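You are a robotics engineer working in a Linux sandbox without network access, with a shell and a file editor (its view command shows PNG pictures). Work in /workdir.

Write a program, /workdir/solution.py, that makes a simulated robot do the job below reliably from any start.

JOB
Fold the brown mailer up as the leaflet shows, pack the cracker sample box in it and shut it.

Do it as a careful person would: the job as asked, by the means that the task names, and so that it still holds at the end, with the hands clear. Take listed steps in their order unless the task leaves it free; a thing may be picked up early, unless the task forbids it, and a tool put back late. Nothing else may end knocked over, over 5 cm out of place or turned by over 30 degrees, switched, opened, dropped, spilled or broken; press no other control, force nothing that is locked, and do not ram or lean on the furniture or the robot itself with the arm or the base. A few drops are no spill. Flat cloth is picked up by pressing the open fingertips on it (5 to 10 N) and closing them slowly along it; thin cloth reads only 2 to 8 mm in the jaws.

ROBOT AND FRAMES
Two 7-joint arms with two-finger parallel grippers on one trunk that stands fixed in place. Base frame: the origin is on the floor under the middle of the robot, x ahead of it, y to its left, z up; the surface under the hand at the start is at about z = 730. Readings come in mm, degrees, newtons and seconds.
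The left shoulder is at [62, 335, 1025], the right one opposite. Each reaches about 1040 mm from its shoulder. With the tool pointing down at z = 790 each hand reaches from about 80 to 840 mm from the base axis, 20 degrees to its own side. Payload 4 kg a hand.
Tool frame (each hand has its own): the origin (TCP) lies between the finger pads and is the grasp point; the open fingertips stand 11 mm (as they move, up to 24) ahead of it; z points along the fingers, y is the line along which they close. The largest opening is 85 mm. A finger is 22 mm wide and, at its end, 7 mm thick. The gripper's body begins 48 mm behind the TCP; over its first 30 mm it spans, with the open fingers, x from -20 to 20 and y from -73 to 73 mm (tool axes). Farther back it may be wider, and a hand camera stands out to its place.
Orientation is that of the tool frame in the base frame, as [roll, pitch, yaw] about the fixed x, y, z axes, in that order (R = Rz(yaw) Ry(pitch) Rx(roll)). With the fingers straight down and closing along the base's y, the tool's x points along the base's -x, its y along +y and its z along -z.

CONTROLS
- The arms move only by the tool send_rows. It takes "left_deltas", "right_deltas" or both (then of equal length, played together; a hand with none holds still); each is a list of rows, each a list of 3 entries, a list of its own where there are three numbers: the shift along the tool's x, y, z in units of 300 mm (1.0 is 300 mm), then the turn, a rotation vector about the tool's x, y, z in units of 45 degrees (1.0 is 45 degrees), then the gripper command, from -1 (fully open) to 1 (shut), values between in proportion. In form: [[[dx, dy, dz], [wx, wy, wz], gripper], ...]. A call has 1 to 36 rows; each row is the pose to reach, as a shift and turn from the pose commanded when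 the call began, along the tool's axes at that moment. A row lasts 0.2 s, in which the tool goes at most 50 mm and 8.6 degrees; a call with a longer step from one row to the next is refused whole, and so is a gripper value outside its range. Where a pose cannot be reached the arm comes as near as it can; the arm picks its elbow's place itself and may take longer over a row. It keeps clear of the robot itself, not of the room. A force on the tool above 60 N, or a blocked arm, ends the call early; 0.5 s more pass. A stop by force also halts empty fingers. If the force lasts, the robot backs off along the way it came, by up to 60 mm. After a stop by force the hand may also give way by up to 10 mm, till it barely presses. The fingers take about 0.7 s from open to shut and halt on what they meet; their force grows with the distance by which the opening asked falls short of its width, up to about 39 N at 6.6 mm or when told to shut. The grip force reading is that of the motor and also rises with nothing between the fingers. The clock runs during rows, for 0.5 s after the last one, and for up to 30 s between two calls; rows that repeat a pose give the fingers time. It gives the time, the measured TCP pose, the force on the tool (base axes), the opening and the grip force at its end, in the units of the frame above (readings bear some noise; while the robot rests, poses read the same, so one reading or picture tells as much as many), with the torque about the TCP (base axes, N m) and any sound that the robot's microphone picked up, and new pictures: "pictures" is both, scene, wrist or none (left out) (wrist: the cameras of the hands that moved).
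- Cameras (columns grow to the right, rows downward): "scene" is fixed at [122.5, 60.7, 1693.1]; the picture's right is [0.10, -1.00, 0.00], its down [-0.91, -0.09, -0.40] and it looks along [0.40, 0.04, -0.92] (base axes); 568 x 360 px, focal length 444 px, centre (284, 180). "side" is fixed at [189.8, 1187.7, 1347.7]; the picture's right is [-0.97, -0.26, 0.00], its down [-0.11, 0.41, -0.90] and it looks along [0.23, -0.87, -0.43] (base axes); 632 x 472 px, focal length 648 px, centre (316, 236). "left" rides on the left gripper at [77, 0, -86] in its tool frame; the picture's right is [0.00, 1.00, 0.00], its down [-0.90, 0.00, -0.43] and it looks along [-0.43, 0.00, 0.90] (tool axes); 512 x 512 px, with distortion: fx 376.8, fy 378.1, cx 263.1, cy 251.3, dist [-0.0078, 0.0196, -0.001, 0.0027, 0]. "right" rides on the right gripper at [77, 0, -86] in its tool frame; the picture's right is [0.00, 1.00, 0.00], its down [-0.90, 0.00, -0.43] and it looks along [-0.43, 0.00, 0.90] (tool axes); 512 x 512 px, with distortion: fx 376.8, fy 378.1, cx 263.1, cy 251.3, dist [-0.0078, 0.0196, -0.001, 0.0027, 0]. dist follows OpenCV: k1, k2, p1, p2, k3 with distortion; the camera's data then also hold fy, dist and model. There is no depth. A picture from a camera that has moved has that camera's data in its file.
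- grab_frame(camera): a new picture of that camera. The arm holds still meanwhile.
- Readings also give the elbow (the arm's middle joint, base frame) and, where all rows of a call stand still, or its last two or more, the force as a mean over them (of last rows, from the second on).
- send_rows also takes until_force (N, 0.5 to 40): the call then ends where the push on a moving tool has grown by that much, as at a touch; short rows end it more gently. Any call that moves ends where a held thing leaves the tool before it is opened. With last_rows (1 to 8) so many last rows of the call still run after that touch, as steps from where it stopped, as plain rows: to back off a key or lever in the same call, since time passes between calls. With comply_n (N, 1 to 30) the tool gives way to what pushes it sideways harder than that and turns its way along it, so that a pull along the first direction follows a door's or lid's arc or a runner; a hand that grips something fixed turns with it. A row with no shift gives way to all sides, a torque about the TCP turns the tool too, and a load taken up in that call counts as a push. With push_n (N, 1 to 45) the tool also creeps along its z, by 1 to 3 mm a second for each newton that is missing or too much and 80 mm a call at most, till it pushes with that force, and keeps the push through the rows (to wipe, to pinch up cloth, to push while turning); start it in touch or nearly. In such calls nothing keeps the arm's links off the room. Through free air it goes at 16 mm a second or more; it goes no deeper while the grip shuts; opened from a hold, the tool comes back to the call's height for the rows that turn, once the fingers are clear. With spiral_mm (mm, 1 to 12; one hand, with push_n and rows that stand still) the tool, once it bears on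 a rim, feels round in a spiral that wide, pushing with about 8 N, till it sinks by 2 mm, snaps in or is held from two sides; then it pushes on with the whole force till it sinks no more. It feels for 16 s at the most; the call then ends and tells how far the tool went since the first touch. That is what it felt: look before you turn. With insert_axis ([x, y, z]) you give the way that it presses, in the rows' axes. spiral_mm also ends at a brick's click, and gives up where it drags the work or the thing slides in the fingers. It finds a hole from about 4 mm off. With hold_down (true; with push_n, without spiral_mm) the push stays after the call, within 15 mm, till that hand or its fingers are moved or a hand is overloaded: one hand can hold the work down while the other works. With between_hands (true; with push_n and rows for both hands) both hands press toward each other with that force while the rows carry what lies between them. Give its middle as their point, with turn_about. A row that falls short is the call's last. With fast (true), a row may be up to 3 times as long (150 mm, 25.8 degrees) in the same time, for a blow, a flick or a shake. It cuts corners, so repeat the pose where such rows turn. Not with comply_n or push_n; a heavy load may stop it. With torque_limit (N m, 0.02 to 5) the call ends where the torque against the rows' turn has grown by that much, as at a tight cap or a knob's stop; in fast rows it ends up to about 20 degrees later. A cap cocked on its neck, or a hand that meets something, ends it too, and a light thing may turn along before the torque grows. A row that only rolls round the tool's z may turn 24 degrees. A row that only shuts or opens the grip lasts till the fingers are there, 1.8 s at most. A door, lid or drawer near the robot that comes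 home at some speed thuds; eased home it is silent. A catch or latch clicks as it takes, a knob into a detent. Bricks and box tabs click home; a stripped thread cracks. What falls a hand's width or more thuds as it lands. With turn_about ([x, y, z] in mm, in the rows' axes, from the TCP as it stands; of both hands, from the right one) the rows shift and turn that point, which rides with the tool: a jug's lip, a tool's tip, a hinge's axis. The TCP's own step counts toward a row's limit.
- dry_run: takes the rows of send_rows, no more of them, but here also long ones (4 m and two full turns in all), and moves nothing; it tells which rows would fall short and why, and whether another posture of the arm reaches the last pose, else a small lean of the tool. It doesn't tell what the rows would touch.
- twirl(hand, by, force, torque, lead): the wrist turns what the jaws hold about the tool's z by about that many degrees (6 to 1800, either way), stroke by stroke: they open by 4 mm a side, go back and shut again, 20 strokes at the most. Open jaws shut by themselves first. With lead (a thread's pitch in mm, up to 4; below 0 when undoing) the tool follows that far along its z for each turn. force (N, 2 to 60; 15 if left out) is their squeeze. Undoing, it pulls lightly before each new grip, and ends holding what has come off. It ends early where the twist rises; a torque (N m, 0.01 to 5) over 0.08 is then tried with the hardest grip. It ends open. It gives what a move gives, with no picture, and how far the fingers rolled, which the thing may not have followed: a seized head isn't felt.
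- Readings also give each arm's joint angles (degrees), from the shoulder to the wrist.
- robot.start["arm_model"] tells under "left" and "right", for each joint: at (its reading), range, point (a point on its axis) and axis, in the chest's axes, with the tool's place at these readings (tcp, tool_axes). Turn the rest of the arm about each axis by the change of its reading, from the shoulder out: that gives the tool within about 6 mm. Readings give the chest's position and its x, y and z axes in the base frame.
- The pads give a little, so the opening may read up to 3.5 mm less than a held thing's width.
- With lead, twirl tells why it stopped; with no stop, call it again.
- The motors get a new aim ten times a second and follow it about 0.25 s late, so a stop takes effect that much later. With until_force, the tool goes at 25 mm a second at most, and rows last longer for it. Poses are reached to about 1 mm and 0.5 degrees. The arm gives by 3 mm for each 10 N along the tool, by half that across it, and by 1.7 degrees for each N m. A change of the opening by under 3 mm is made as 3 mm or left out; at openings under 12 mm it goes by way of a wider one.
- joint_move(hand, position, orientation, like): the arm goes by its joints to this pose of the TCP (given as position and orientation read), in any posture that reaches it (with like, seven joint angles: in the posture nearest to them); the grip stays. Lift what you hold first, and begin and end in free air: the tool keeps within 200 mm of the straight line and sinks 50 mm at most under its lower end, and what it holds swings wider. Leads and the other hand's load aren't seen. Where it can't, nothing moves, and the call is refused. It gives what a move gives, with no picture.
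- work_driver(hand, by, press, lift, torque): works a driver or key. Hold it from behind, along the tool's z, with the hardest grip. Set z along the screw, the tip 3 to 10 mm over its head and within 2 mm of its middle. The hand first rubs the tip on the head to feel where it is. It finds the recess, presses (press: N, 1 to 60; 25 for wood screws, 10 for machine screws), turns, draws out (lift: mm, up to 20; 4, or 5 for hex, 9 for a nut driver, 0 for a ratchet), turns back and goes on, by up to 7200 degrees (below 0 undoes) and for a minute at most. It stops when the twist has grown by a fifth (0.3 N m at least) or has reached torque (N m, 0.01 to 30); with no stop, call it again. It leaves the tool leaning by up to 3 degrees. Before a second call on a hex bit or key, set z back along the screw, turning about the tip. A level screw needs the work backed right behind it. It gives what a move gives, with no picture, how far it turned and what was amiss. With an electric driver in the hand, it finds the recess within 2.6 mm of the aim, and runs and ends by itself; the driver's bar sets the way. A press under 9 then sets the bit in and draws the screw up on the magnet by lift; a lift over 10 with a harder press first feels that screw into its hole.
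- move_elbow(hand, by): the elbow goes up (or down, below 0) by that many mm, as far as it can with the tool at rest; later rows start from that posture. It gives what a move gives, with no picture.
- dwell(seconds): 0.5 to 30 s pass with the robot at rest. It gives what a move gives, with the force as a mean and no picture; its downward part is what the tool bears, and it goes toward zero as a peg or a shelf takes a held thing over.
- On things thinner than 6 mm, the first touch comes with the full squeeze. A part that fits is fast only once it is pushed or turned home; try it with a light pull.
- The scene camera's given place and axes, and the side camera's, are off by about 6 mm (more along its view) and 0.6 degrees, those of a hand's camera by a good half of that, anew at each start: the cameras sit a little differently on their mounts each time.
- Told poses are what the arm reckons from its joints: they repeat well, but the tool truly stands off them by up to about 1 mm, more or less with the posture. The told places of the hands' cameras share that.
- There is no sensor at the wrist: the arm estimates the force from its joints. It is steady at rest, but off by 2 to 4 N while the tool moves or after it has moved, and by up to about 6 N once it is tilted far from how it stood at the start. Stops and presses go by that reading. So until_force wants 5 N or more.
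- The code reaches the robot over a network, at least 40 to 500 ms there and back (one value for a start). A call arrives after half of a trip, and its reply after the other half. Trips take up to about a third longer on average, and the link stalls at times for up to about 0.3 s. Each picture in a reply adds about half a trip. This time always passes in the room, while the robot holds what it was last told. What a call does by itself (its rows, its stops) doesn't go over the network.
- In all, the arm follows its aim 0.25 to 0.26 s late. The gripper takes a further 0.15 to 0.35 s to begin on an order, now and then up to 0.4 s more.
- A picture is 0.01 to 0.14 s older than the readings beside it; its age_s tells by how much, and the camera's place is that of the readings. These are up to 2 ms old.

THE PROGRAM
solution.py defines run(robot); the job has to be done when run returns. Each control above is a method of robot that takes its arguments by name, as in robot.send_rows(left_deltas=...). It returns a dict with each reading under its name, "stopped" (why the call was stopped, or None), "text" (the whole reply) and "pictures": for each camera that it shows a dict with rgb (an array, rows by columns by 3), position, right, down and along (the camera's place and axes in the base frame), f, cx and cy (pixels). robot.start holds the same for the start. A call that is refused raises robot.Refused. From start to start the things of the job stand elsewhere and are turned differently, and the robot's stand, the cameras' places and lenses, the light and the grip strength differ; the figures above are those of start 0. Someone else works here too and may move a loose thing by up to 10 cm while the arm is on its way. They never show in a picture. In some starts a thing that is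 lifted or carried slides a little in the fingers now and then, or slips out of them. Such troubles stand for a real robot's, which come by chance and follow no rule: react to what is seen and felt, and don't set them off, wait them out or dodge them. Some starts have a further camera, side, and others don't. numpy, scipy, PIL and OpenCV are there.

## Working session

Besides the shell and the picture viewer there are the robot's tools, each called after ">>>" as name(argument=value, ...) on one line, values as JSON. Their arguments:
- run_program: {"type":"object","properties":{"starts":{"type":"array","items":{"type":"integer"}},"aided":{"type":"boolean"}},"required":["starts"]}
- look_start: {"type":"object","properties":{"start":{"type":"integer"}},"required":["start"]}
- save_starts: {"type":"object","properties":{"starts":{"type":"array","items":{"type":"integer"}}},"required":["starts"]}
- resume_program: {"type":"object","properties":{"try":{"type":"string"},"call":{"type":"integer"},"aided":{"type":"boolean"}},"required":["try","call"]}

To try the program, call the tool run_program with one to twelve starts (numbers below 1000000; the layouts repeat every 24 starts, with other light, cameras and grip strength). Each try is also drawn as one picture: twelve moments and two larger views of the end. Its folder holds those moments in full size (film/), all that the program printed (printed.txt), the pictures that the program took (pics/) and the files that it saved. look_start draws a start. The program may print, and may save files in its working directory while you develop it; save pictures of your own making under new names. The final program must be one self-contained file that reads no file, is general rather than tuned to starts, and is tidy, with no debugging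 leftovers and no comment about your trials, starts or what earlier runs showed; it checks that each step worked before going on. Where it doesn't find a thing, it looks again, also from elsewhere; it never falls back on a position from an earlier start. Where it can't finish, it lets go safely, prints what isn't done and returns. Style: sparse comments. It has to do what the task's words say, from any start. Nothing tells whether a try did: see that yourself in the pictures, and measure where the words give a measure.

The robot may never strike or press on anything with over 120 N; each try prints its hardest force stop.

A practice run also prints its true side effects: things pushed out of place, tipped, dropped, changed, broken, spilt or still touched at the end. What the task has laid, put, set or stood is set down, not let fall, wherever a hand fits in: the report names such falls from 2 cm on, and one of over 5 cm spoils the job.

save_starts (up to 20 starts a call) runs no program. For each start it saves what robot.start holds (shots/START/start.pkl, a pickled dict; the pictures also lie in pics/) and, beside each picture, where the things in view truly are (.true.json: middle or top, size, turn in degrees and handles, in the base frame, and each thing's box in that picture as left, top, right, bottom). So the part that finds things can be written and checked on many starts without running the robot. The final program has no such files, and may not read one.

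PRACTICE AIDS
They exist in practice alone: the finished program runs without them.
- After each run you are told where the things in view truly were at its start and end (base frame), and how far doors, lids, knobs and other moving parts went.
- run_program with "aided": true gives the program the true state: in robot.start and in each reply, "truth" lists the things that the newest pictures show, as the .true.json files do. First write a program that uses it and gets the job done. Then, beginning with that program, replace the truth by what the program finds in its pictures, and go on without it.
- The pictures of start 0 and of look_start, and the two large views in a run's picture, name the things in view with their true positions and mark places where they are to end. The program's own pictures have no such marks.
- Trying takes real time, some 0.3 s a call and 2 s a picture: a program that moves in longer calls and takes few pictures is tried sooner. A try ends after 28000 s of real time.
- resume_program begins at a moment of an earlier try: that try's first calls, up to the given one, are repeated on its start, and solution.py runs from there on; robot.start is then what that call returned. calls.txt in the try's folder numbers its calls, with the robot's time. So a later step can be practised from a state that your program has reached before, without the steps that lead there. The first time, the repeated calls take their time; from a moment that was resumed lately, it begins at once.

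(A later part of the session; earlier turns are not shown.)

```bash
cd /workdir && ls dev && wc -l dev/{core,dbg,model,sight,fit,skills,plan,job}.py && cat dev/mk.py && cat dev/t7.py
```

```text
core.py
crop.py
dbg.py
e1.py
e10.py
e11.py
e12.py
e13.py
e14.py
e15.py
e16.py
e17.py
e18.py
e2.py
e3.py
e4.py
e5.py
e6.py
e7.py
e8.py
e9.py
ed.py
fit.py
hh.py
job.py
layouts.pkl
lib0.py
map.py
mk.py
model.py
mont.py
off.py
plan.py
rect.py
s1.py
s2.py
sight.py
skills.py
st.sh
sum.sh
t1.py
t10.py
t11.py
t12.py
t13.py
t14.py
t15.py
t16.py
t17.py
t18.py
t19.py
t2.py
t3.py
t4.py
t5.py
t6.py
t7.py
t8.py
t9.py
x.py
x1.py
y.py
  266 dev/core.py
   57 dev/dbg.py
   85 dev/model.py
   71 dev/sight.py
  141 dev/fit.py
  281 dev/skills.py
  241 dev/plan.py
  269 dev/job.py
 1411 total
# mk.py [stop=N] [run step]: builds solution.py; with run and step, prints the call to resume from
import sys,pickle,base64,os
rest=[a for a in sys.argv[1:] if '=' not in a]; opts=dict(a.split('=') for a in sys.argv[1:] if '=' in a); saved=''
if rest:
    d='runs/'+rest[0]; s=pickle.load(open(d+'/state.pkl','rb'))[int(rest[1])]
    calls=[l.split() for l in open(d+'/calls.txt') if l.split()[0].isdigit()]
    print('resume',rest[0],min(calls,key=lambda l:abs(float(l[1])-s['t']))[:4]); saved=base64.b64encode(pickle.dumps(s)).decode()
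open('solution.py','w').write(''.join(open(f'dev/{p}.py').read() for p in 'core dbg model sight fit skills plan job'.split())+f'\nSAVED={saved!r}\nSTOP={opts.get("stop",0)}\n'+(open(opts['add']).read() if 'add' in opts else ''))
compile(open('solution.py').read(),'solution.py','exec')
exec(open('dev/off.py').read())
np.set_printoptions(precision=0,suppress=True); LAY=pickle.load(open('dev/layouts.pkl','rb')); ST=all_steps()[:int(os.environ.get('N',12))]; ALL=all_steps()
for s in map(int,sys.argv[1:]):
    rig=Rig(robot_at(s)); F,E,m,c=LAY[s]; F=Frame(*F); E=np.array([e for e in E if -110<wrap(bearing(e)-F.yaw)<20])
    room=Room((rig.left,rig.right),E,F,Frame(*c) if not os.environ.get('NOC') else None); M=Mailer(dict(zip(('x','y','yaw'),m))); out=[]; t=time.time()
    for i,st in enumerate(ST):
        later=[];N=M.changed(st.rest)
        for g in ALL[i+1:i+6]: later.append(list(g.fold(N,1))); N=N.changed(g.rest)
        pl=lambda r:r.plan(M,list(st.fold(M,1)),later,i==7); P=pl(room)
        if P.strain>.6 and i<7 and pl(room.with_crackers(None)).strain<P.strain-.3:
            A=[(c+pl(room.with_crackers(p)).strain,p,h) for c,p,h in room.asides(M)]; c,*a=min(A,key=lambda o:o[0])
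            if c<P.strain: out.append(f'C{len(A)}{room.crackers.spot}{a[0].spot}{a[1].name[0]}'.replace('.','')); room.carrying(M,*a); room.crackers=a[0]; P=pl(room)
        out.append((f'>{len(P.route)}{P.spot}'.replace('.','') if P.route else '')+f'{"FlBeesspwwtL"[i]}{P.hands[0].name[0]}{P.strain:.1f}')
        M=M.changed(st.rest|dict(zip(('x','y','yaw'),P.spot)))
        if i==7: room.carrying(M,M.frame,P.hands[0]); room.crackers=None
    print(s,m,re.sub(' +',' ',' '.join(out)),f'{time.time()-t:.0f}s',flush=True)
print(__import__('resource').getrusage(0).ru_maxrss>>10,'MB')
```

```bash
cd /workdir && cat dev/core.py dev/dbg.py dev/model.py
```

```text
import re
from collections import namedtuple
from contextlib import suppress
from functools import cached_property, partial
from itertools import product

import cv2
import numpy as np
from scipy.optimize import least_squares
from scipy.spatial.transform import Rotation

TABLE = 730.0
UP = np.array([0.0, 0.0, 1.0])
JOINT_STIFFNESS = np.array([1200.0] * 4 + [400.0] * 3)
UPPER_ARM, FOREARM, WRIST = 421.0, 314.0, 309.0
PLAIN_POSTURE = [0, 25, -10, 90, 0, 70, 0]
TOOL_GIVE, MOST_GIVE = np.array([0.15, 0.15, 0.3]), 35.0

Pose = namedtuple('Pose', 'p R gap force', defaults=[None])


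class Failed(Exception):
    pass


class OutOfReach(Exception):
    pass


def sin(deg):
    return np.sin(np.radians(deg))


def cos(deg):
    return np.cos(np.radians(deg))


def wrap(deg):
    return (deg + 180) % 360 - 180


def unit(v):
    return np.asarray(v, float) / np.linalg.norm(v, axis=-1, keepdims=True)


def dot(a, b):
    return np.einsum('...i,...i', a, b)


def heading(deg):
    return np.array([cos(deg), sin(deg), 0.0])


def bearing(v):
    return np.degrees(np.arctan2(v[1], v[0]))


def spin(axis, deg):
    x, y, z = axis
    k = np.array([[0, -z, y], [z, 0, -x], [-y, x, 0]], float)
    return np.eye(3) + sin(deg) * k + (1 - cos(deg)) * k @ k


def tip_length(gap):
    return np.sqrt(57 ** 2 - (gap / 2 - 5.2) ** 2) - 32.4


def attitude(camera, lean=0.0, toward=None):
    """Fingers down, camera on the given bearing, then the hand leant toward a bearing."""
    x = heading(camera)
    return spin(heading((camera if toward is None else toward) + 90), lean) @ np.column_stack([x, np.cross(x, UP), -UP])


def tip(p, R, gap=0.0, at=(0.0, 0.0), force=None):
    """The pose that puts the point `at` of the fingertips' end face on p."""
    return Pose(np.asarray(p, float) - R @ [at[0], at[1], tip_length(gap)], R, gap, force)


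class Frame:
    """A place on the table with a turn about the vertical."""

    def __init__(self, x, y, yaw):
        self.o, self.yaw, self.R = np.array([x, y, TABLE]), wrap(yaw), spin(UP, yaw)
        self.spot = np.array([x, y, self.yaw])

    def point(self, p):
        return np.asarray(p, float) @ self.R.T + self.o

    def local(self, p):
        return (np.asarray(p, float) - self.o) @ self.R

    def carry(self, pose):
        return Pose(self.point(pose.p), self.R @ pose.R, pose.gap, None if pose.force is None else self.R @ pose.force)


class Hand:
    def __init__(self, rig, name):
        self.rig, self.name, self.side = rig, name, 1 if name == 'left' else -1
        start = rig.robot.start
        model = start['arm_model'][name]
        axes, chest = np.array(start['chest axes']), np.array(start['chest position'])
        self.zero, self.limits = np.array(model['at']), np.array(model['range'])
        self.points = np.array(model['point']) @ axes + chest
        self.axes = np.array([unit(a) for a in model['axis']]) @ axes
        self.tcp, self.tool = np.array(model['tcp']) @ axes + chest, (np.array(model['tool_axes']) @ axes).T
        self.shoulder = self.points[1]
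        self.aim = self.pose

    def read(self, key):
        return np.array(self.rig.reply[f'{self.name}_{key}'], float)

    @property
    def pose(self):
        R = Rotation.from_euler('xyz', self.read('orientation'), degrees=True).as_matrix()
        return Pose(self.read('position'), R, float(self.read('grip_width')))

    @property
    def loaded(self):
        return self.read('gripper_force') > 5 and self.aim.gap == GRASP_GAP

    def forward(self, q):
        R, t, points, axes = np.eye(3), np.zeros(3), [], []
        for point, axis, turn in zip(self.points, self.axes, q - self.zero):
            points.append(R @ point + t)
            axes.append(R @ axis)
            R = R @ spin(axis, turn)
            t = points[-1] - R @ point
        p, points, axes = R @ self.tcp + t, np.array(points), np.array(axes)
        return p, R @ self.tool, points, np.vstack([np.cross(axes, p - points).T, axes.T])

    def solve(self, pose, q=None):
        q = self.read('joint angles') if q is None else np.array(q, float)
        scale = np.array([1 / 300] * 3 + [1] * 3)
        for _ in range(20):
            p, R, _, J = self.forward(q)
            error = scale * np.r_[pose.p - p, Rotation.from_matrix(pose.R @ R.T).as_rotvec()]
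            if error @ error < 1e-6:
                break
            J = J * scale[:, None]
            step = np.degrees(J.T @ np.linalg.solve(J @ J.T + 1e-3 * np.eye(6), error))
            q += step * min(1, 20 / np.abs(step).max())
        return q

    def pressing(self, pose):
        """The aim at which the yielding arm stands at pose and exerts its force."""
        force = pose.force
        if force is None:
            return pose
        J = self.forward(self.solve(pose))[3]
        give = J @ (J[:3].T @ force / 1000 / JOINT_STIFFNESS)
        give[:3] += pose.R @ (TOOL_GIVE * (pose.R.T @ force))
        give /= max(1, np.linalg.norm(give[:3]) / MOST_GIVE)
        return Pose(pose.p + give[:3], Rotation.from_rotvec(give[3:]).as_matrix() @ pose.R, pose.gap)

    def line(self, poses, step=45.0, turn=8.0, start=None):
        last, path = start or self.aim, []
        for pose in poses:
            twist = Rotation.from_matrix(last.R.T @ pose.R).as_rotvec()
            n = int(max(np.linalg.norm(pose.p - last.p) / step, np.degrees(np.linalg.norm(twist)) / turn) - 1e-6) + 1
            for s in np.arange(1, n + 1) / n:
                path.append(Pose(last.p + s * (pose.p - last.p), last.R @ Rotation.from_rotvec(s * twist).as_matrix(), pose.gap))
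            last = pose
        return path

    def posture(self, tcp, camera, fingers):
        """Wrist, forearm direction, wrist bend and wrist roll over runs of poses, with the elbow up."""
        wrist = tcp - WRIST * fingers
        reach = np.linalg.norm(wrist - self.shoulder, axis=-1, keepdims=True)
        out = unit(wrist - self.shoulder)
        across = unit(np.cross(UP, out))
        dip = np.clip((FOREARM ** 2 - UPPER_ARM ** 2 + reach ** 2) / (2 * reach * FOREARM), -1, 1)
        forearm = dip * out - np.sqrt(1 - dip ** 2) * np.cross(out, across)
        hinge = np.cross(forearm, fingers)
        twist = np.arctan2(dot(np.cross(across, hinge), forearm), dot(across, hinge))
        roll = np.arctan2(dot(hinge, camera), dot(hinge, np.cross(camera, fingers))) - twist
        roll += np.sin(twist) * np.linalg.norm(hinge, axis=-1)
        return wrist, forearm, np.degrees(np.arccos(np.clip(dot(forearm, fingers), -1, 1))), np.unwrap(wrap(np.degrees(roll)), period=360)

    def flights(self, goal, height=0.0):
        """Up, across and down to goal, rolling either way; first the way that leaves the wrist less wound."""
        a, b = (pose._replace(p=np.r_[pose.p[:2], max(pose.p[2], TABLE + height)]) for pose in (self.aim, goal))
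        axis = np.cross(a.R[:, 2], b.R[:, 2])
        swing = np.degrees(np.arctan2(np.linalg.norm(axis), a.R[:, 2] @ b.R[:, 2]))
        axis = unit(axis) if swing > 1e-3 else UP
        roll = bearing((spin(axis, swing) @ a.R).T @ b.R[:, 0])
        options = []
        for r in (roll, roll - np.copysign(360, roll)):
            n = int(max(np.linalg.norm(b.p - a.p) / 45, np.hypot(r, swing) / 7.9)) + 1
            across = [Pose(a.p + s * (b.p - a.p), spin(axis, s * swing) @ a.R @ spin(UP, s * r), b.gap) for s in np.arange(n + 1) / n]
            R = np.array([pose.R for pose in across])
            rolls = self.posture(np.array([pose.p for pose in across]), R[..., 0], R[..., 2])[3]
            wound = rolls[-1] + 360 * round((-self.side * self.read('joint angles')[[4, 6]].sum() - rolls[0]) / 360)
            options.append((abs(wound), [a] * bool(a.p[2] > self.aim.p[2]) + across[1:] + [goal] * bool(b.p[2] > goal.p[2])))
        return [path for _, path in sorted(options, key=lambda option: option[0])]

    def reaches(self, path):
        sample = [path[i] for i in np.unique(np.linspace(0, len(path) - 1, 36).round().astype(int))]
        try:
            text = self.rig.robot.dry_run(**{f'{self.name}_deltas': self.rows(sample)})['text']
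        except self.rig.robot.Refused:
            return False
        if not text.startswith('every'): print('   dry',re.sub(r', [\d, ]*, |\(1 is at the shoulder\)','..',text)[:150])  #DEV
        return 'fall short' not in text or 'other arm' in text

    @property
    def wound(self):
        q = self.read('joint angles')
        return min(q[1], q[5]) < 0 or np.abs(q[[0, 2, 4]]).max() > 80

    def unwind(self):
        """Takes the arm to its plain posture for the present pose."""
        print('UNWIND',self.name,self.read('joint angles').astype(int))  #DEV
        orientation = Rotation.from_matrix(self.aim.R).as_euler('xyz', degrees=True).tolist()
        try:
            self.rig.reply = self.rig.robot.joint_move(hand=self.name, position=self.aim.p.tolist(), orientation=orientation, like=PLAIN_POSTURE)
        except self.rig.robot.Refused:
            return
        print('    to',self.read('joint angles').astype(int)); trace(self.rig)  #DEV
        self.aim = self.pose._replace(gap=self.aim.gap)

    def rows(self, path):
        (p, R), rows, last = self.aim[:2], [], np.zeros(3)
        for pose in path:
            turn = Rotation.from_matrix(R.T @ pose.R).as_rotvec(degrees=True)
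            last = turn - 360 * unit(turn) if np.linalg.norm(turn - last) > 180 else turn
            rows.append([(R.T @ (pose.p - p) / 300).tolist(), (last / 45).tolist(), float(np.clip(1 - pose.gap / 42.5, -1, 1))])
        return rows

    def go(self, *poses, step=45.0, turn=8.0, **options):
        return self.rig.play({self: self.line(poses, step, turn)}, **options)


class Rig:
    def __init__(self, robot):
        self.robot, self.reply, self.clicks = robot, robot.start, 0
        self.left, self.right = Hand(self, 'left'), Hand(self, 'right')
        restore(self)  #DEV

    def play(self, paths, carrying=False, **options):
        """Plays the hands' paths together; False if the robot was stopped on the way."""
        n, done = max(map(len, paths.values())), 0
        paths = {hand: path + path[-1:] * (n - len(path)) for hand, path in paths.items()}
        while done < n:
            parts = {hand: hand.line(path[done:done + 1], 49, 8.5) for hand, path in paths.items()}
            lead = max(map(len, parts.values()))
            end = min(n, done + max(1, 37 - lead), *(i for hand, path in paths.items() for i in range(done + 1, n)
                                                    if np.trace(hand.aim.R.T @ path[i].R) < 1 + 2 * cos(160)))
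            parts = {hand: (part + part[-1:] * (lead - len(part)) + paths[hand][done + 1:end])[:36] for hand, part in parts.items()}
            self.reply = self.robot.send_rows(**{f'{hand.name}_deltas': hand.rows(part) for hand, part in parts.items()}, **options)
            stopped, text = self.reply['stopped'], self.reply['text']
            self.clicks += text.count('click')
            cut = re.search(r'(?:stopped in|as far as the arm can:) row (\d+)', text)
            for hand in self.left, self.right:
                if hand in parts:
                    hand.aim = parts[hand][:cut and int(cut[1])][-1]
                elif stopped:
                    paths[hand] = [hand.aim] * n
                if stopped or f'{hand.name} hand out of reach' in text:
                    hand.aim = hand.pose._replace(gap=hand.aim.gap)
            trace(self)  #DEV
            # Card that springs off both fingertips is reported like a lost load.
            if stopped and (carrying or 'left the tool' not in stopped):
                return False
            done = done + max(1, int(cut[1]) - lead) if cut else end
            done = min(done, n - 1) if stopped else done
        return True


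import pickle,base64,time as _t
np.set_printoptions(suppress=True,precision=1,linewidth=200)
_out=open('log.txt','w') if 'OFFLINE' not in globals() else None; _print=print
def print(*a,**k):
    if _out is None: return _print(*a,**k)
    _print(*a,file=_out,flush=True)
    if str(a[0]).startswith('Stopped'): _print(*a)
LONG={'front':'front wall','back':'back wall','lid':'lid','tuck':'tuck flap'}|{f'{s} {a}':f'{s} {b}' for s in('left','right') for a,b in(('front ear',)*2,('back ear',)*2,('outer','outer wall'),('top','wall top'),('inner','inner wall'),('wing','lid wing'))}
def short(n): return ''.join(w[0] for w in n.split()) if ' ' in n else n[0].upper()
def things(r): return {x['name']:x for x in r.get('truth') or []}
def true_values(t):
    v={k:t['brown mailer '+n]['now'] for k,n in LONG.items() if 'brown mailer '+n in t}
    if 'brown mailer' in t:
        m=t['brown mailer']; v|=dict(x=m['centre'][0],y=m['centre'][1],yaw=m['yaw'])
        P=[t.get('brown mailer '+n,{}).get('pivot') for n in('left outer wall','right outer wall','front wall','back wall')]
        if all(P):
            P=np.array(P); c=(P.sum(0)+m['centre'])/5; v|=dict(x=c[0],y=c[1],yaw=m['yaw']+np.clip(wrap(bearing(P[1]-P[0])-m['yaw'])*.6+wrap(bearing(P[3]-P[2])-90-m['yaw'])*.25,-.5,.5))
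    return v
LOG={};LOOKS=[];LAST={};STOP=globals().get('STOP',0)
def restore(rig):
    global SAVED,STOP
    if rig.reply['time']<1: SAVED=''
    elif STOP<=12-pickle.loads(base64.b64decode(SAVED))['left']: STOP=0
    if SAVED:
        for h,a in zip((rig.left,rig.right),pickle.loads(base64.b64decode(SAVED))['aims']): h.aim=Pose(*a)
def checkpoint(job):
    r=job.room; t=job.rig.reply['time']; print('CHECKPOINT',12-len(job.steps),t,[h.read('joint angles').astype(int) for h in job.hands])
    LOG[12-len(job.steps)]=dict(t=t,aims=[tuple(h.aim) for h in job.hands],mounts=job.mounts,mailer=job.mailer.values,room=(r.edges,r.leaflet.spot,r.crackers and r.crackers.spot),left=len(job.steps))
    pickle.dump(LOG,open('state.pkl','wb'))
    if STOP and 12-len(job.steps)>=STOP: raise Failed('dev stop')
def resumed(job):
    if not SAVED: return False
    s=pickle.loads(base64.b64decode(SAVED)); job.mounts=s['mounts']; job.mailer=Mailer(s['mailer']); e,l,c=s['room']
    job.room=Room(job.hands,e,Frame(*l),None if c is None else Frame(*c)); job.steps=job.steps[-s['left']:]; return True
def trace(rig):
    for l in rig.reply['text'].split('\n'):
        if not l.startswith(('left_','right_','chest','time','truth','left joints','right joints','hardest press','stops so far')) and '.png' not in l: print('   >>',l[:200])
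def show(job,hand):
    p,R,g,_=hand.pose; M=job.mailer.frame; t=things(job.rig.reply); v=true_values(t); ch={k:a for k,a in v.items() if k in LONG and abs(a-LAST.get(k,0))>=2}; LAST.update(ch)
    c=t.get('cracker sample box'); cs=c and (*c['centre'],c['yaw'],c['tilt']); moved=cs and np.abs(np.array(cs)-LAST.get('c',0)).max()>2
    if moved: LAST['c']=np.array(cs)
    print(f"  {job.rig.reply['time']:.0f}s",hand.name[0],*np.round(M.local(p+R[:,2]*tip_length(g))).astype(int),f"d{np.linalg.norm(hand.aim.p-p):.0f} g{g:.1f}/{hand.read('gripper_force'):.0f} F",*np.round(hand.read('contact_force')@M.R).astype(int),'|',' '.join(f"{short(k)}={a:.0f}" for k,a in ch.items()),
          *(('|',*np.round(M.local([v['x'],v['y'],0])[:2]).astype(int),f"{wrap(v['yaw']-M.yaw):.0f}",f"tilt{t['brown mailer']['tilt']}"*(t['brown mailer']['tilt']>0)) if 'x' in v else ()),*(('cr',*map(int,cs)) if moved else ()))
def report(job,tag,M,share,**more):
    t=things(job.rig.reply); v=true_values(t)
    LOOKS.append(dict(tag=tag,t=job.rig.reply['time'],step=12-len(job.steps),truth=t,last=dict(LAST),found=M.values,mounts={k:m.copy() for k,m in job.mounts.items()},reply={k:x for k,x in job.rig.reply.items() if k not in('pictures','truth')},
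        pictures={k:{**p,'rgb':cv2.imencode('.png',p['rgb'])[1]} for k,p in job.rig.reply['pictures'].items()},**more))
    pickle.dump(LOOKS[-1],open(f'look{len(LOOKS):02d}.pkl','wb')); LOOKS[-1]=0
    LAST.update({k:a for k,a in v.items() if k in LONG})
    if v:
        print(tag.upper(),f"{job.rig.reply['time']:.0f}s",M.frame.spot,f'{share:.2f}','err',*np.round([*M.frame.local([v['x'],v['y'],0])[:2],wrap(v['yaw']-M['yaw'])],1),' '.join(f"{short(k)}={v[k]:.0f}"+f'({M[k]:.0f})'*int(abs(v[k]-M[k])>3) for k in LONG if k in v and tag!='check' and (k in job.steps[0].least or abs(v[k]-M[k])>(3 if k in BROAD else 9))))
        if 'leaflet' in more and 'mailer leaflet' in t: l=t['mailer leaflet']; print('  leaflet err',job.room.leaflet.spot-[*l['centre'][:2],l['yaw']],more['leaflet'],'edges',[(round(bearing(e)),round(e[3])) for e in job.room.edges])
    else: print(tag.upper(),f"{job.rig.reply['time']:.0f}s",M.frame.spot,f'{share:.2f}',' '.join(f"{short(k)}={M[k]:.0f}" for k in LONG if abs(M[k])>3))
def report_crackers(job,frame,score):
    c=things(job.rig.reply).get('cracker sample box'); print('  crackers',frame.spot,f'{score:.2f}','err',c and frame.spot-[*c['centre'][:2],c['yaw']],c and c['tilt'])


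def card_panels():
    """name: (parent, point on the crease, bearing away from the crease, outline), all on the flat blank."""
    def box(x0, x1, y0, y1):
        return [(x0, y0), (x1, y0), (x1, y1), (x0, y1)]

    tuck = [(82, 234.1), (82, 264), (76, 276), (62, 281.5)]
    panels = {'floor': (None, (0, 0), 0, box(-98.3, 98.3, -61.4, 61.4)),
              'front': ('floor', (0, -61.4), -90, box(-95, 95, -114.5, -61.4)),
              'back': ('floor', (0, 61.4), 90, box(-95, 95, 61.4, 114.1)),
              'lid': ('back', (0, 114.1), 90, box(-87, 87, 114.1, 234.1)),
              'tuck': ('lid', (0, 234.1), 90, tuck + [(-x, y) for x, y in tuck[::-1]])}
    ear = [(95, 63.5), (152.5, 63.5), (152.5, 97), (128, 110), (95, 113)]
    for s, side in SIDES.items():
        half = {'front ear': ('front', 95, [(x, -y) for x, y in ear]),
                'back ear': ('back', 95, ear),
                'wing': ('lid', 87, [(87, 116), (101, 123.5), (113, 135.5), (123, 151.5), (131, 168), (131, 213), (87, 228)]),
                'outer': ('floor', 98.3, box(98.3, 151.3, -61.4, 61.4)),
                'top': (f'{side} outer', 151.3, box(151.3, 158.2, -58.5, 58.5)),
                'inner': (f'{side} top', 158.2, [(158.2, -58.5), (209.5, -56), (209.5, 56), (158.2, 58.5)]),
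                'front tab': (f'{side} inner', 209.5, box(209.5, 211.6, -43, -22)),
                'back tab': (f'{side} inner', 209.5, box(209.5, 211.6, 22, 43))}
        for name, (parent, crease, outline) in half.items():
            panels[f'{side} {name}'] = (parent, (s * crease, 0), 90 - 90 * s, [(s * x, y) for x, y in outline])
    return {name: (parent, np.array([*at, CARD / 2]), heading(away - 90), np.c_[outline, np.full(len(outline), CARD / 2)])
            for name, (parent, at, away, outline) in panels.items()}


def card_edges():
    """Rows of panel number, point and direction along all panel edges."""
    rows = []
    for i, (_, _, _, outline) in enumerate(PANELS.values()):
        for a, b in zip(outline, np.roll(outline, -1, 0)):
            n = int(np.linalg.norm(b - a) / 6)
            rows += [[i, *(a + (b - a) * (k + 0.5) / n), *unit(b - a)] for k in range(n)]
    return np.array(rows)


CARD = 2.6
SIDES = {1: 'right', -1: 'left'}
PANELS = card_panels()
BROAD = 'front', 'back', 'lid', 'tuck', 'left wing', 'right wing'
EDGES = card_edges()
CORNERS = np.array([[i, x, y, z] for i, panel in enumerate(PANELS.values()) for x, y, _ in panel[3] for z in (0, CARD)])


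class Mailer:
    """The jointed card: x, y and yaw of its floor, and the angle of each crease."""

    def __init__(self, values):
        self.values = dict.fromkeys(PANELS, 0.0) | values
        self.frame = Frame(self['x'], self['y'], self['yaw'])
        placed = {None: (self.frame.R, self.frame.o)}
        for name, (parent, at, axis, _) in PANELS.items():
            R, t = placed[parent]
            turned = R @ spin(axis, self[name]) if self[name] else R
            placed[name] = turned, t + (R - turned) @ at
        self.R, self.t = (np.array([placed[name][k] for name in PANELS]) for k in (0, 1))

    def __getitem__(self, name):
        return self.values[name]

    def changed(self, values):
        return Mailer(self.values | values)

    def moved(self, spot):
        return self.changed(dict(zip(('x', 'y', 'yaw'), spot)))

    def place(self, panel, points):
        return np.einsum('...ij,...j->...i', self.R[panel], points) + self.t[panel]

    def corners(self, name):
        return self.place(list(PANELS).index(name), PANELS[name][3])

    def rim(self, rows=slice(None), face=0.0):
        return self.place(EDGES[rows, 0].astype(int), EDGES[rows, 1:4] + np.multiply.outer(face, CARD / 2 * UP))

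    def silhouette(self, view):
        mask = np.zeros(view.warmth.shape, np.uint8)
        corners = self.place(CORNERS[:, 0].astype(int), CORNERS[:, 1:])
        pixels = np.round(view.project(corners) * 16).astype(np.int32)
        for i in range(len(PANELS)):
            cv2.fillConvexPoly(mask, cv2.convexHull(pixels[CORNERS[:, 0] == i]), 1, shift=4)
        return mask
```

```bash
cd /workdir && cat dev/sight.py dev/fit.py
```

```text
class View:
    """A picture as log colour channels; mount corrects the camera's told place and axes."""

    def __init__(self, name, picture, mount):
        self.name, self.mount = name, mount
        self.position = np.array(picture['position'])
        self.axes = np.array([picture[key] for key in ('right', 'down', 'along')])
        self.focal, self.centre = np.array([picture['f'], picture.get('fy', picture['f'])]), np.array([picture['cx'], picture['cy']])
        self.lens = picture.get('dist', [0.0] * 5)
        rgb = cv2.GaussianBlur(np.float32(picture['rgb']), (0, 0), 0.8)
        self.brown, light = rgb @ np.float32([2, -1, -1]), np.log(rgb + 8)
        self.warmth, self.green, self.bright = (light @ np.float32(mix) for mix in ([2, -1, -1], [-1, 2, -1], [1 / 3] * 3))
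        self.card = np.float32(np.interp(self.warmth, [0.25, 0.65, 1.3, 1.5], [-1, 1, 1, -1]))
        self.red = np.clip((-self.green - 0.1) / 0.4, 0, 1)
        self.lit = np.clip((self.bright - 3.9) / 0.4, 0, 1)

    @cached_property
    def ink(self):
        paper = cv2.medianBlur(np.uint8(np.clip(self.warmth * 100 + 100, 0, 255)), 61) / np.float32(100) - 1
        return np.clip(self.warmth - paper, 0, 0.25) * 4 * self.lit

    @cached_property
    def plain(self):
        return np.float32(np.where(self.warmth > 0.5, 0, np.interp(self.green, [0.15, 0.4], [2, -1]) * self.lit - 1))

    def project(self, points):
        q = ((points - self.position) @ self.axes.T - self.mount[:3]) @ cv2.Rodrigues(np.radians(self.mount[3:]))[0]
        x, y = (np.clip(q[..., k] / np.maximum(q[..., 2], 1), -20, 20) for k in (0, 1))
        k1, k2, p1, p2, k3 = self.lens
        r = np.minimum(x * x + y * y, 1.2)
        radial = 1 + r * (k1 + r * (k2 + r * k3)) + 2 * (p1 * y + p2 * x)
        return np.stack([x * radial + p2 * r, y * radial + p1 * r], -1) * self.focal + self.centre

    def at(self, channel, pixels):
        return cv2.remap(getattr(self, channel), np.float32(pixels), None, cv2.INTER_LINEAR, borderValue=np.nan)


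def ground(centre, half, cell):
    offsets = np.arange(-half, half + 1, cell)
    return np.stack(np.meshgrid(centre[0] + offsets, centre[1] + offsets, TABLE, indexing='ij'), -1)[:, :, 0]


def overhead(views, channel, grid):
    layers = np.array([view.at(channel, view.project(grid)) for view in views])
    return np.nansum(layers, 0) / np.maximum(np.isfinite(layers).sum(0), 1).astype(np.float32)


def search(views, channel, points, weights, grid, yaws, allowed=True):
    """For each yaw the frame at which the weighted points best match the channel, with its score; the best first."""
    cell, levels = grid[1, 0, 0] - grid[0, 0, 0], np.round(points[:, 2] / 4) * 4
    pad, n = int(np.hypot(points[:, 0], points[:, 1]).max() / cell) + 1, len(grid)
    maps = {z: np.pad(overhead(views, channel, grid + z * UP), pad) for z in set(levels)}
    found = []
    for yaw in yaws:
        score = np.where(allowed, np.zeros((n, n), np.float32), -1000)
        for (i, j, _), z, weight in zip(np.round(points @ spin(UP, yaw).T / cell).astype(int) + pad, levels, np.float32(weights)):
            score += weight * maps[z][i:i + n, j:j + n]
        found.append((Frame(*grid.reshape(-1, 3)[score.argmax(), :2], yaw), score.max() / np.abs(weights).sum()))
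    return sorted(found, key=lambda option: -option[1])


def viewpoint(hand, target, swing=0.0, roll=0.0):
    """A pose high above the table, on the hand's own side, whose camera looks at target."""
    R = spin(heading(-90), np.interp(target[0], [420, 700], [0, 20])) @ attitude(hand.side * (90 + swing), 12)
    along = R @ unit([-0.43, 0, 0.9])
    R = spin(along, hand.side * roll) @ R
    tips = R @ [-77, 0, 100]
    camera = target + along * (TABLE + 310 - tips[2] - target[2]) / along[2]
    return Pose(camera + R @ [-77, 0, 86], R, 85.0)


def edge_marks(view, mailer, reach):
    """Where the picture shows the card's outline near the model's: edge rows, faces, normals and pixels; and how many were sought."""
    rim = mailer.rim()
    middle = view.project(rim)
    along = view.project(mailer.place(EDGES[:, 0].astype(int), EDGES[:, 1:4] + EDGES[:, 4:])) - middle
    normals = along[:, ::-1] * [1, -1] / (np.linalg.norm(along, axis=1, keepdims=True) + 1e-9)
    mask = mailer.silhouette(view)
    covered = [cv2.remap(mask, np.float32(middle[:, None] + s * np.c_[[3, 4, 5, 7]] * normals[:, None]), None, cv2.INTER_NEAREST).any(1)
               for s in (1, -1)]
    normals *= np.where(covered[0], -1, 1)[:, None]
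    faces = np.sign(((view.project(mailer.rim(face=1.0)) - middle) * normals).sum(1))
    steps = np.arange(-reach - 2, reach + 2.1, 0.5)
    pixels = view.project(mailer.rim(face=faces))[:, None] + steps[:, None] * normals[:, None]
    warmth = view.at('warmth', pixels)
    inner, outer = warmth[:, :-8], warmth[:, 8:]
    brown = view.at('brown', pixels)
    drop = np.nan_to_num((brown[:, 2:-6] - brown[:, 6:-2]) * (inner - outer > 0.3) * (inner > 0.4) * (inner < 1.3))
    best, rows = drop.argmax(1), np.arange(len(rim))
    window = brown[rows[:, None], best[:, None] + np.arange(9)]
    share = np.clip((window - window[:, -1:]) / np.maximum(window[:, :1] - window[:, -1:], 1e-3), 0, 1)
    found = pixels[rows, best] + normals * (share.sum(1, keepdims=True) - 0.5) / 2
    good = (covered[0] != covered[1]) & (drop.max(1) > 3)
    return (rows[good], faces[good], normals[good], found[good]), np.sum((covered[0] != covered[1]) & np.isfinite(warmth).all(1))


def fit(views, mailer, creases=(), mounts=(), reaches=(8, 4, 3)):
    """Fits the mailer's place, these creases and these camera mounts to the outline; also gives the share of it that agrees."""
    names, first = ['x', 'y', 'yaw', *creases], mailer
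    for reach in reaches:
        marks, sought = zip(*(edge_marks(view, mailer, reach) for view in views))

        def errors(values):
            trial = mailer.changed(dict(zip(names, values)))
            for mount, value in zip(mounts, values[len(names):].reshape(-1, 6)):
                mount[:] = value
            priors = [[(trial[name] - first[name]) / 20 for name in names]] + [mount / [2, 2, 2, 0.2, 0.2, 0.2] for mount in mounts]
            return np.concatenate([((view.project(trial.rim(rows, faces)) - found) * normals).sum(1)
                                   for view, (rows, faces, normals, found) in zip(views, marks)] + priors)

        values = np.concatenate([[mailer[name] for name in names], *mounts])
        values = least_squares(errors, values, bounds=(values - 2 * reach, values + 2 * reach), loss='cauchy', f_scale=reach / 4,
                               x_scale='jac', max_nfev=15, ftol=1e-4).x
        agreeing = np.sum(np.abs(errors(values)[:-len(values)]) < 2)
        mailer = mailer.changed(dict(zip(names, values)))
    return mailer, agreeing / max(sum(sought), 100)


def likeness(views, mailer):
    """The area on which the pictures show card where the model has it, less that on which they don't."""
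    return sum(np.vdot(view.card, np.float32(mailer.silhouette(view))) * (np.linalg.norm(view.position - mailer.frame.o) / view.focal[0]) ** 2
               for view in views)


def search_mailer(views, mailer, grid, allowed=True):
    """The place where these views show card at the mailer's panels and none on the table beside them."""
    card = np.vstack([mailer.place(i, 0.4 * outline.mean(0) + 0.6 * outline) for i, (_, _, _, outline) in enumerate(PANELS.values())
                      if np.ptp(outline[:, 0]) > 20] + [mailer.rim(slice(None, None, 12))])
    around = ground(mailer.frame.o, 340, 20).reshape(-1, 3)
    beside = around[np.abs(np.linalg.norm((around[:, None] - mailer.rim())[..., :2], axis=-1).min(1) - 35) < 20]
    beside = beside[np.linalg.norm((beside[:, None] - card)[..., :2], axis=-1).min(1) > 30]
    found = search(views, 'card', mailer.frame.local(np.vstack([card, beside])), np.r_[[1] * len(card), [-0.5] * len(beside)],
                   grid, range(0, 360, 5), allowed)
    mailer = max((mailer.moved(frame.spot) for frame, _ in found), key=partial(likeness, views))
    for size in 16, 16, 8, 8, 8, 4, 4:
        for step in size * np.diag([1, 1, 0.4]):
            mailer = max((mailer.moved(mailer.frame.spot + k * step) for k in (0, 1, -1)), key=partial(likeness, views))
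    return mailer


def scan(views, mailer, guess, creases):
    """Swings each crease in turn to its likeliest angle; one that the outline doesn't show stays as guessed."""
    for name, swings in product(creases, (range(-120, 121, 8), range(-6, 7, 2))):
        trials = [mailer.changed({name: mailer[name] + swing}) for swing in swings if -45 < mailer[name] + swing < 110]
        mailer = max((trial for trial in trials if trial.corners(name)[:, 2].min() > TABLE - 3), default=mailer,
                     key=lambda trial: likeness(views, trial) - 10 * abs(trial[name] - guess[name]))
    return mailer


def track(views, guesses, creases, on_table, sure=0.8):
    """The mailer as these views show it, and the share of its outline that they bear out."""
    def refined(guess):
        mailer, share = fit(views, guess, broad)
        for _ in range(2 if creases else 0):
            mailer, share = fit(views, scan(views, mailer, guess, creases), broad)
        return mailer, share

    broad = [name for name in creases if name in BROAD]
    best = refined(guesses[0])
    for (half, enough), guess in product(((380, sure), (650, sure - 0.2)), guesses):
        if best[1] < enough:
            grid = ground(guess.frame.o, half, 8)
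            other = refined(search_mailer(views, guess, grid, on_table(grid)))
            best = other if other[1] > best[1] + 0.1 else best
    return best


def find(views, channel, points, weights, grid, allowed=True):
    frame, _ = search(views, channel, points, weights, grid, range(0, 360, 5), allowed)[0]
    return search(views, channel, points, weights, ground(frame.o, 1.5 * np.abs(points[:, :2]).max(), 2), frame.yaw + np.arange(-6, 7))[0]


def find_leaflet(views):
    """The leaflet's stand, known by its three rows of brown drawings on pale paper."""
    marks = []
    for x in (-133, 0, 133):
        for z in (43, 118, 191):
            marks += [(x + dx, z + dz, 1) for dx, dz in ((-16, 0), (16, 0), (0, -9), (0, 9))]
            marks += [(x + dx, z + dz, -1) for dx in (-58, 58) for dz in (-28, 28)]
    x, z, weights = np.array(marks, float).T
    return find(views, 'ink', np.c_[x, 0.53 * z - 96, z], weights, ground((700, 0), 800, 8))


def find_crackers(views, grid, allowed):
    """The clear box, known by its off-centre red label and the pink crackers beside that."""
    marks = [(x, y, 28, 1) for x in (-4, 6, 15, 24, 34) for y in (-24, -12, 0, 12, 24)]
    marks += [(x, y, 12, 1) for x in (-2, 15, 32) for y in (-27, 27)]
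    marks += [(x, y, 20, 1) for x in (-38, -30, -22) for y in (-10, 0, 10)]
    marks += [(x, y, 28, -1) for x in (-4, 6, 15, 24, 34) for y in (-31, 31)]
    marks += [(x, y, 28, -1) for x in (-11, 41) for y in (-24, -18, 18, 24)]
    marks += [(x, y, 20, -1) for x in (-30, 15, 60) for y in (-52, 52)] + [(x, y, 20, -1) for x in (-68, 62) for y in (-10, 0, 10)]
    marks = np.array(marks, float)
    return find(views, 'red', marks[:, :3], marks[:, 3], grid, allowed)


def find_table(views, inside):
    """The table's edges around a point on it, as rows of outward normal and offset."""
    cell, n = 8, 85
    plain, best = overhead(views, 'plain', ground(inside, n * cell, cell)), (0, [])
    near = np.hypot(*np.mgrid[-n + 2:n - 1, -n:n + 1]) < n - 3
    for yaw in np.arange(0, 90, 1.0):
        edges, total = [], 0
        for outward in yaw + np.arange(0, 360, 90):
            turned = cv2.warpAffine(plain, cv2.getRotationMatrix2D((n, n), -outward, 1), plain.shape)
            length = cell * (np.clip(turned[:-4] - turned[4:] - 0.5, 0, 1) * near).sum(1)[n - 2:]
            if length.max() > 200:
                edges.append([*heading(outward), heading(outward) @ inside + cell * length.argmax()])
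                total += length.max()
        best = max(best, (total, edges))
    return np.array(best[1]).reshape(-1, 4)
```

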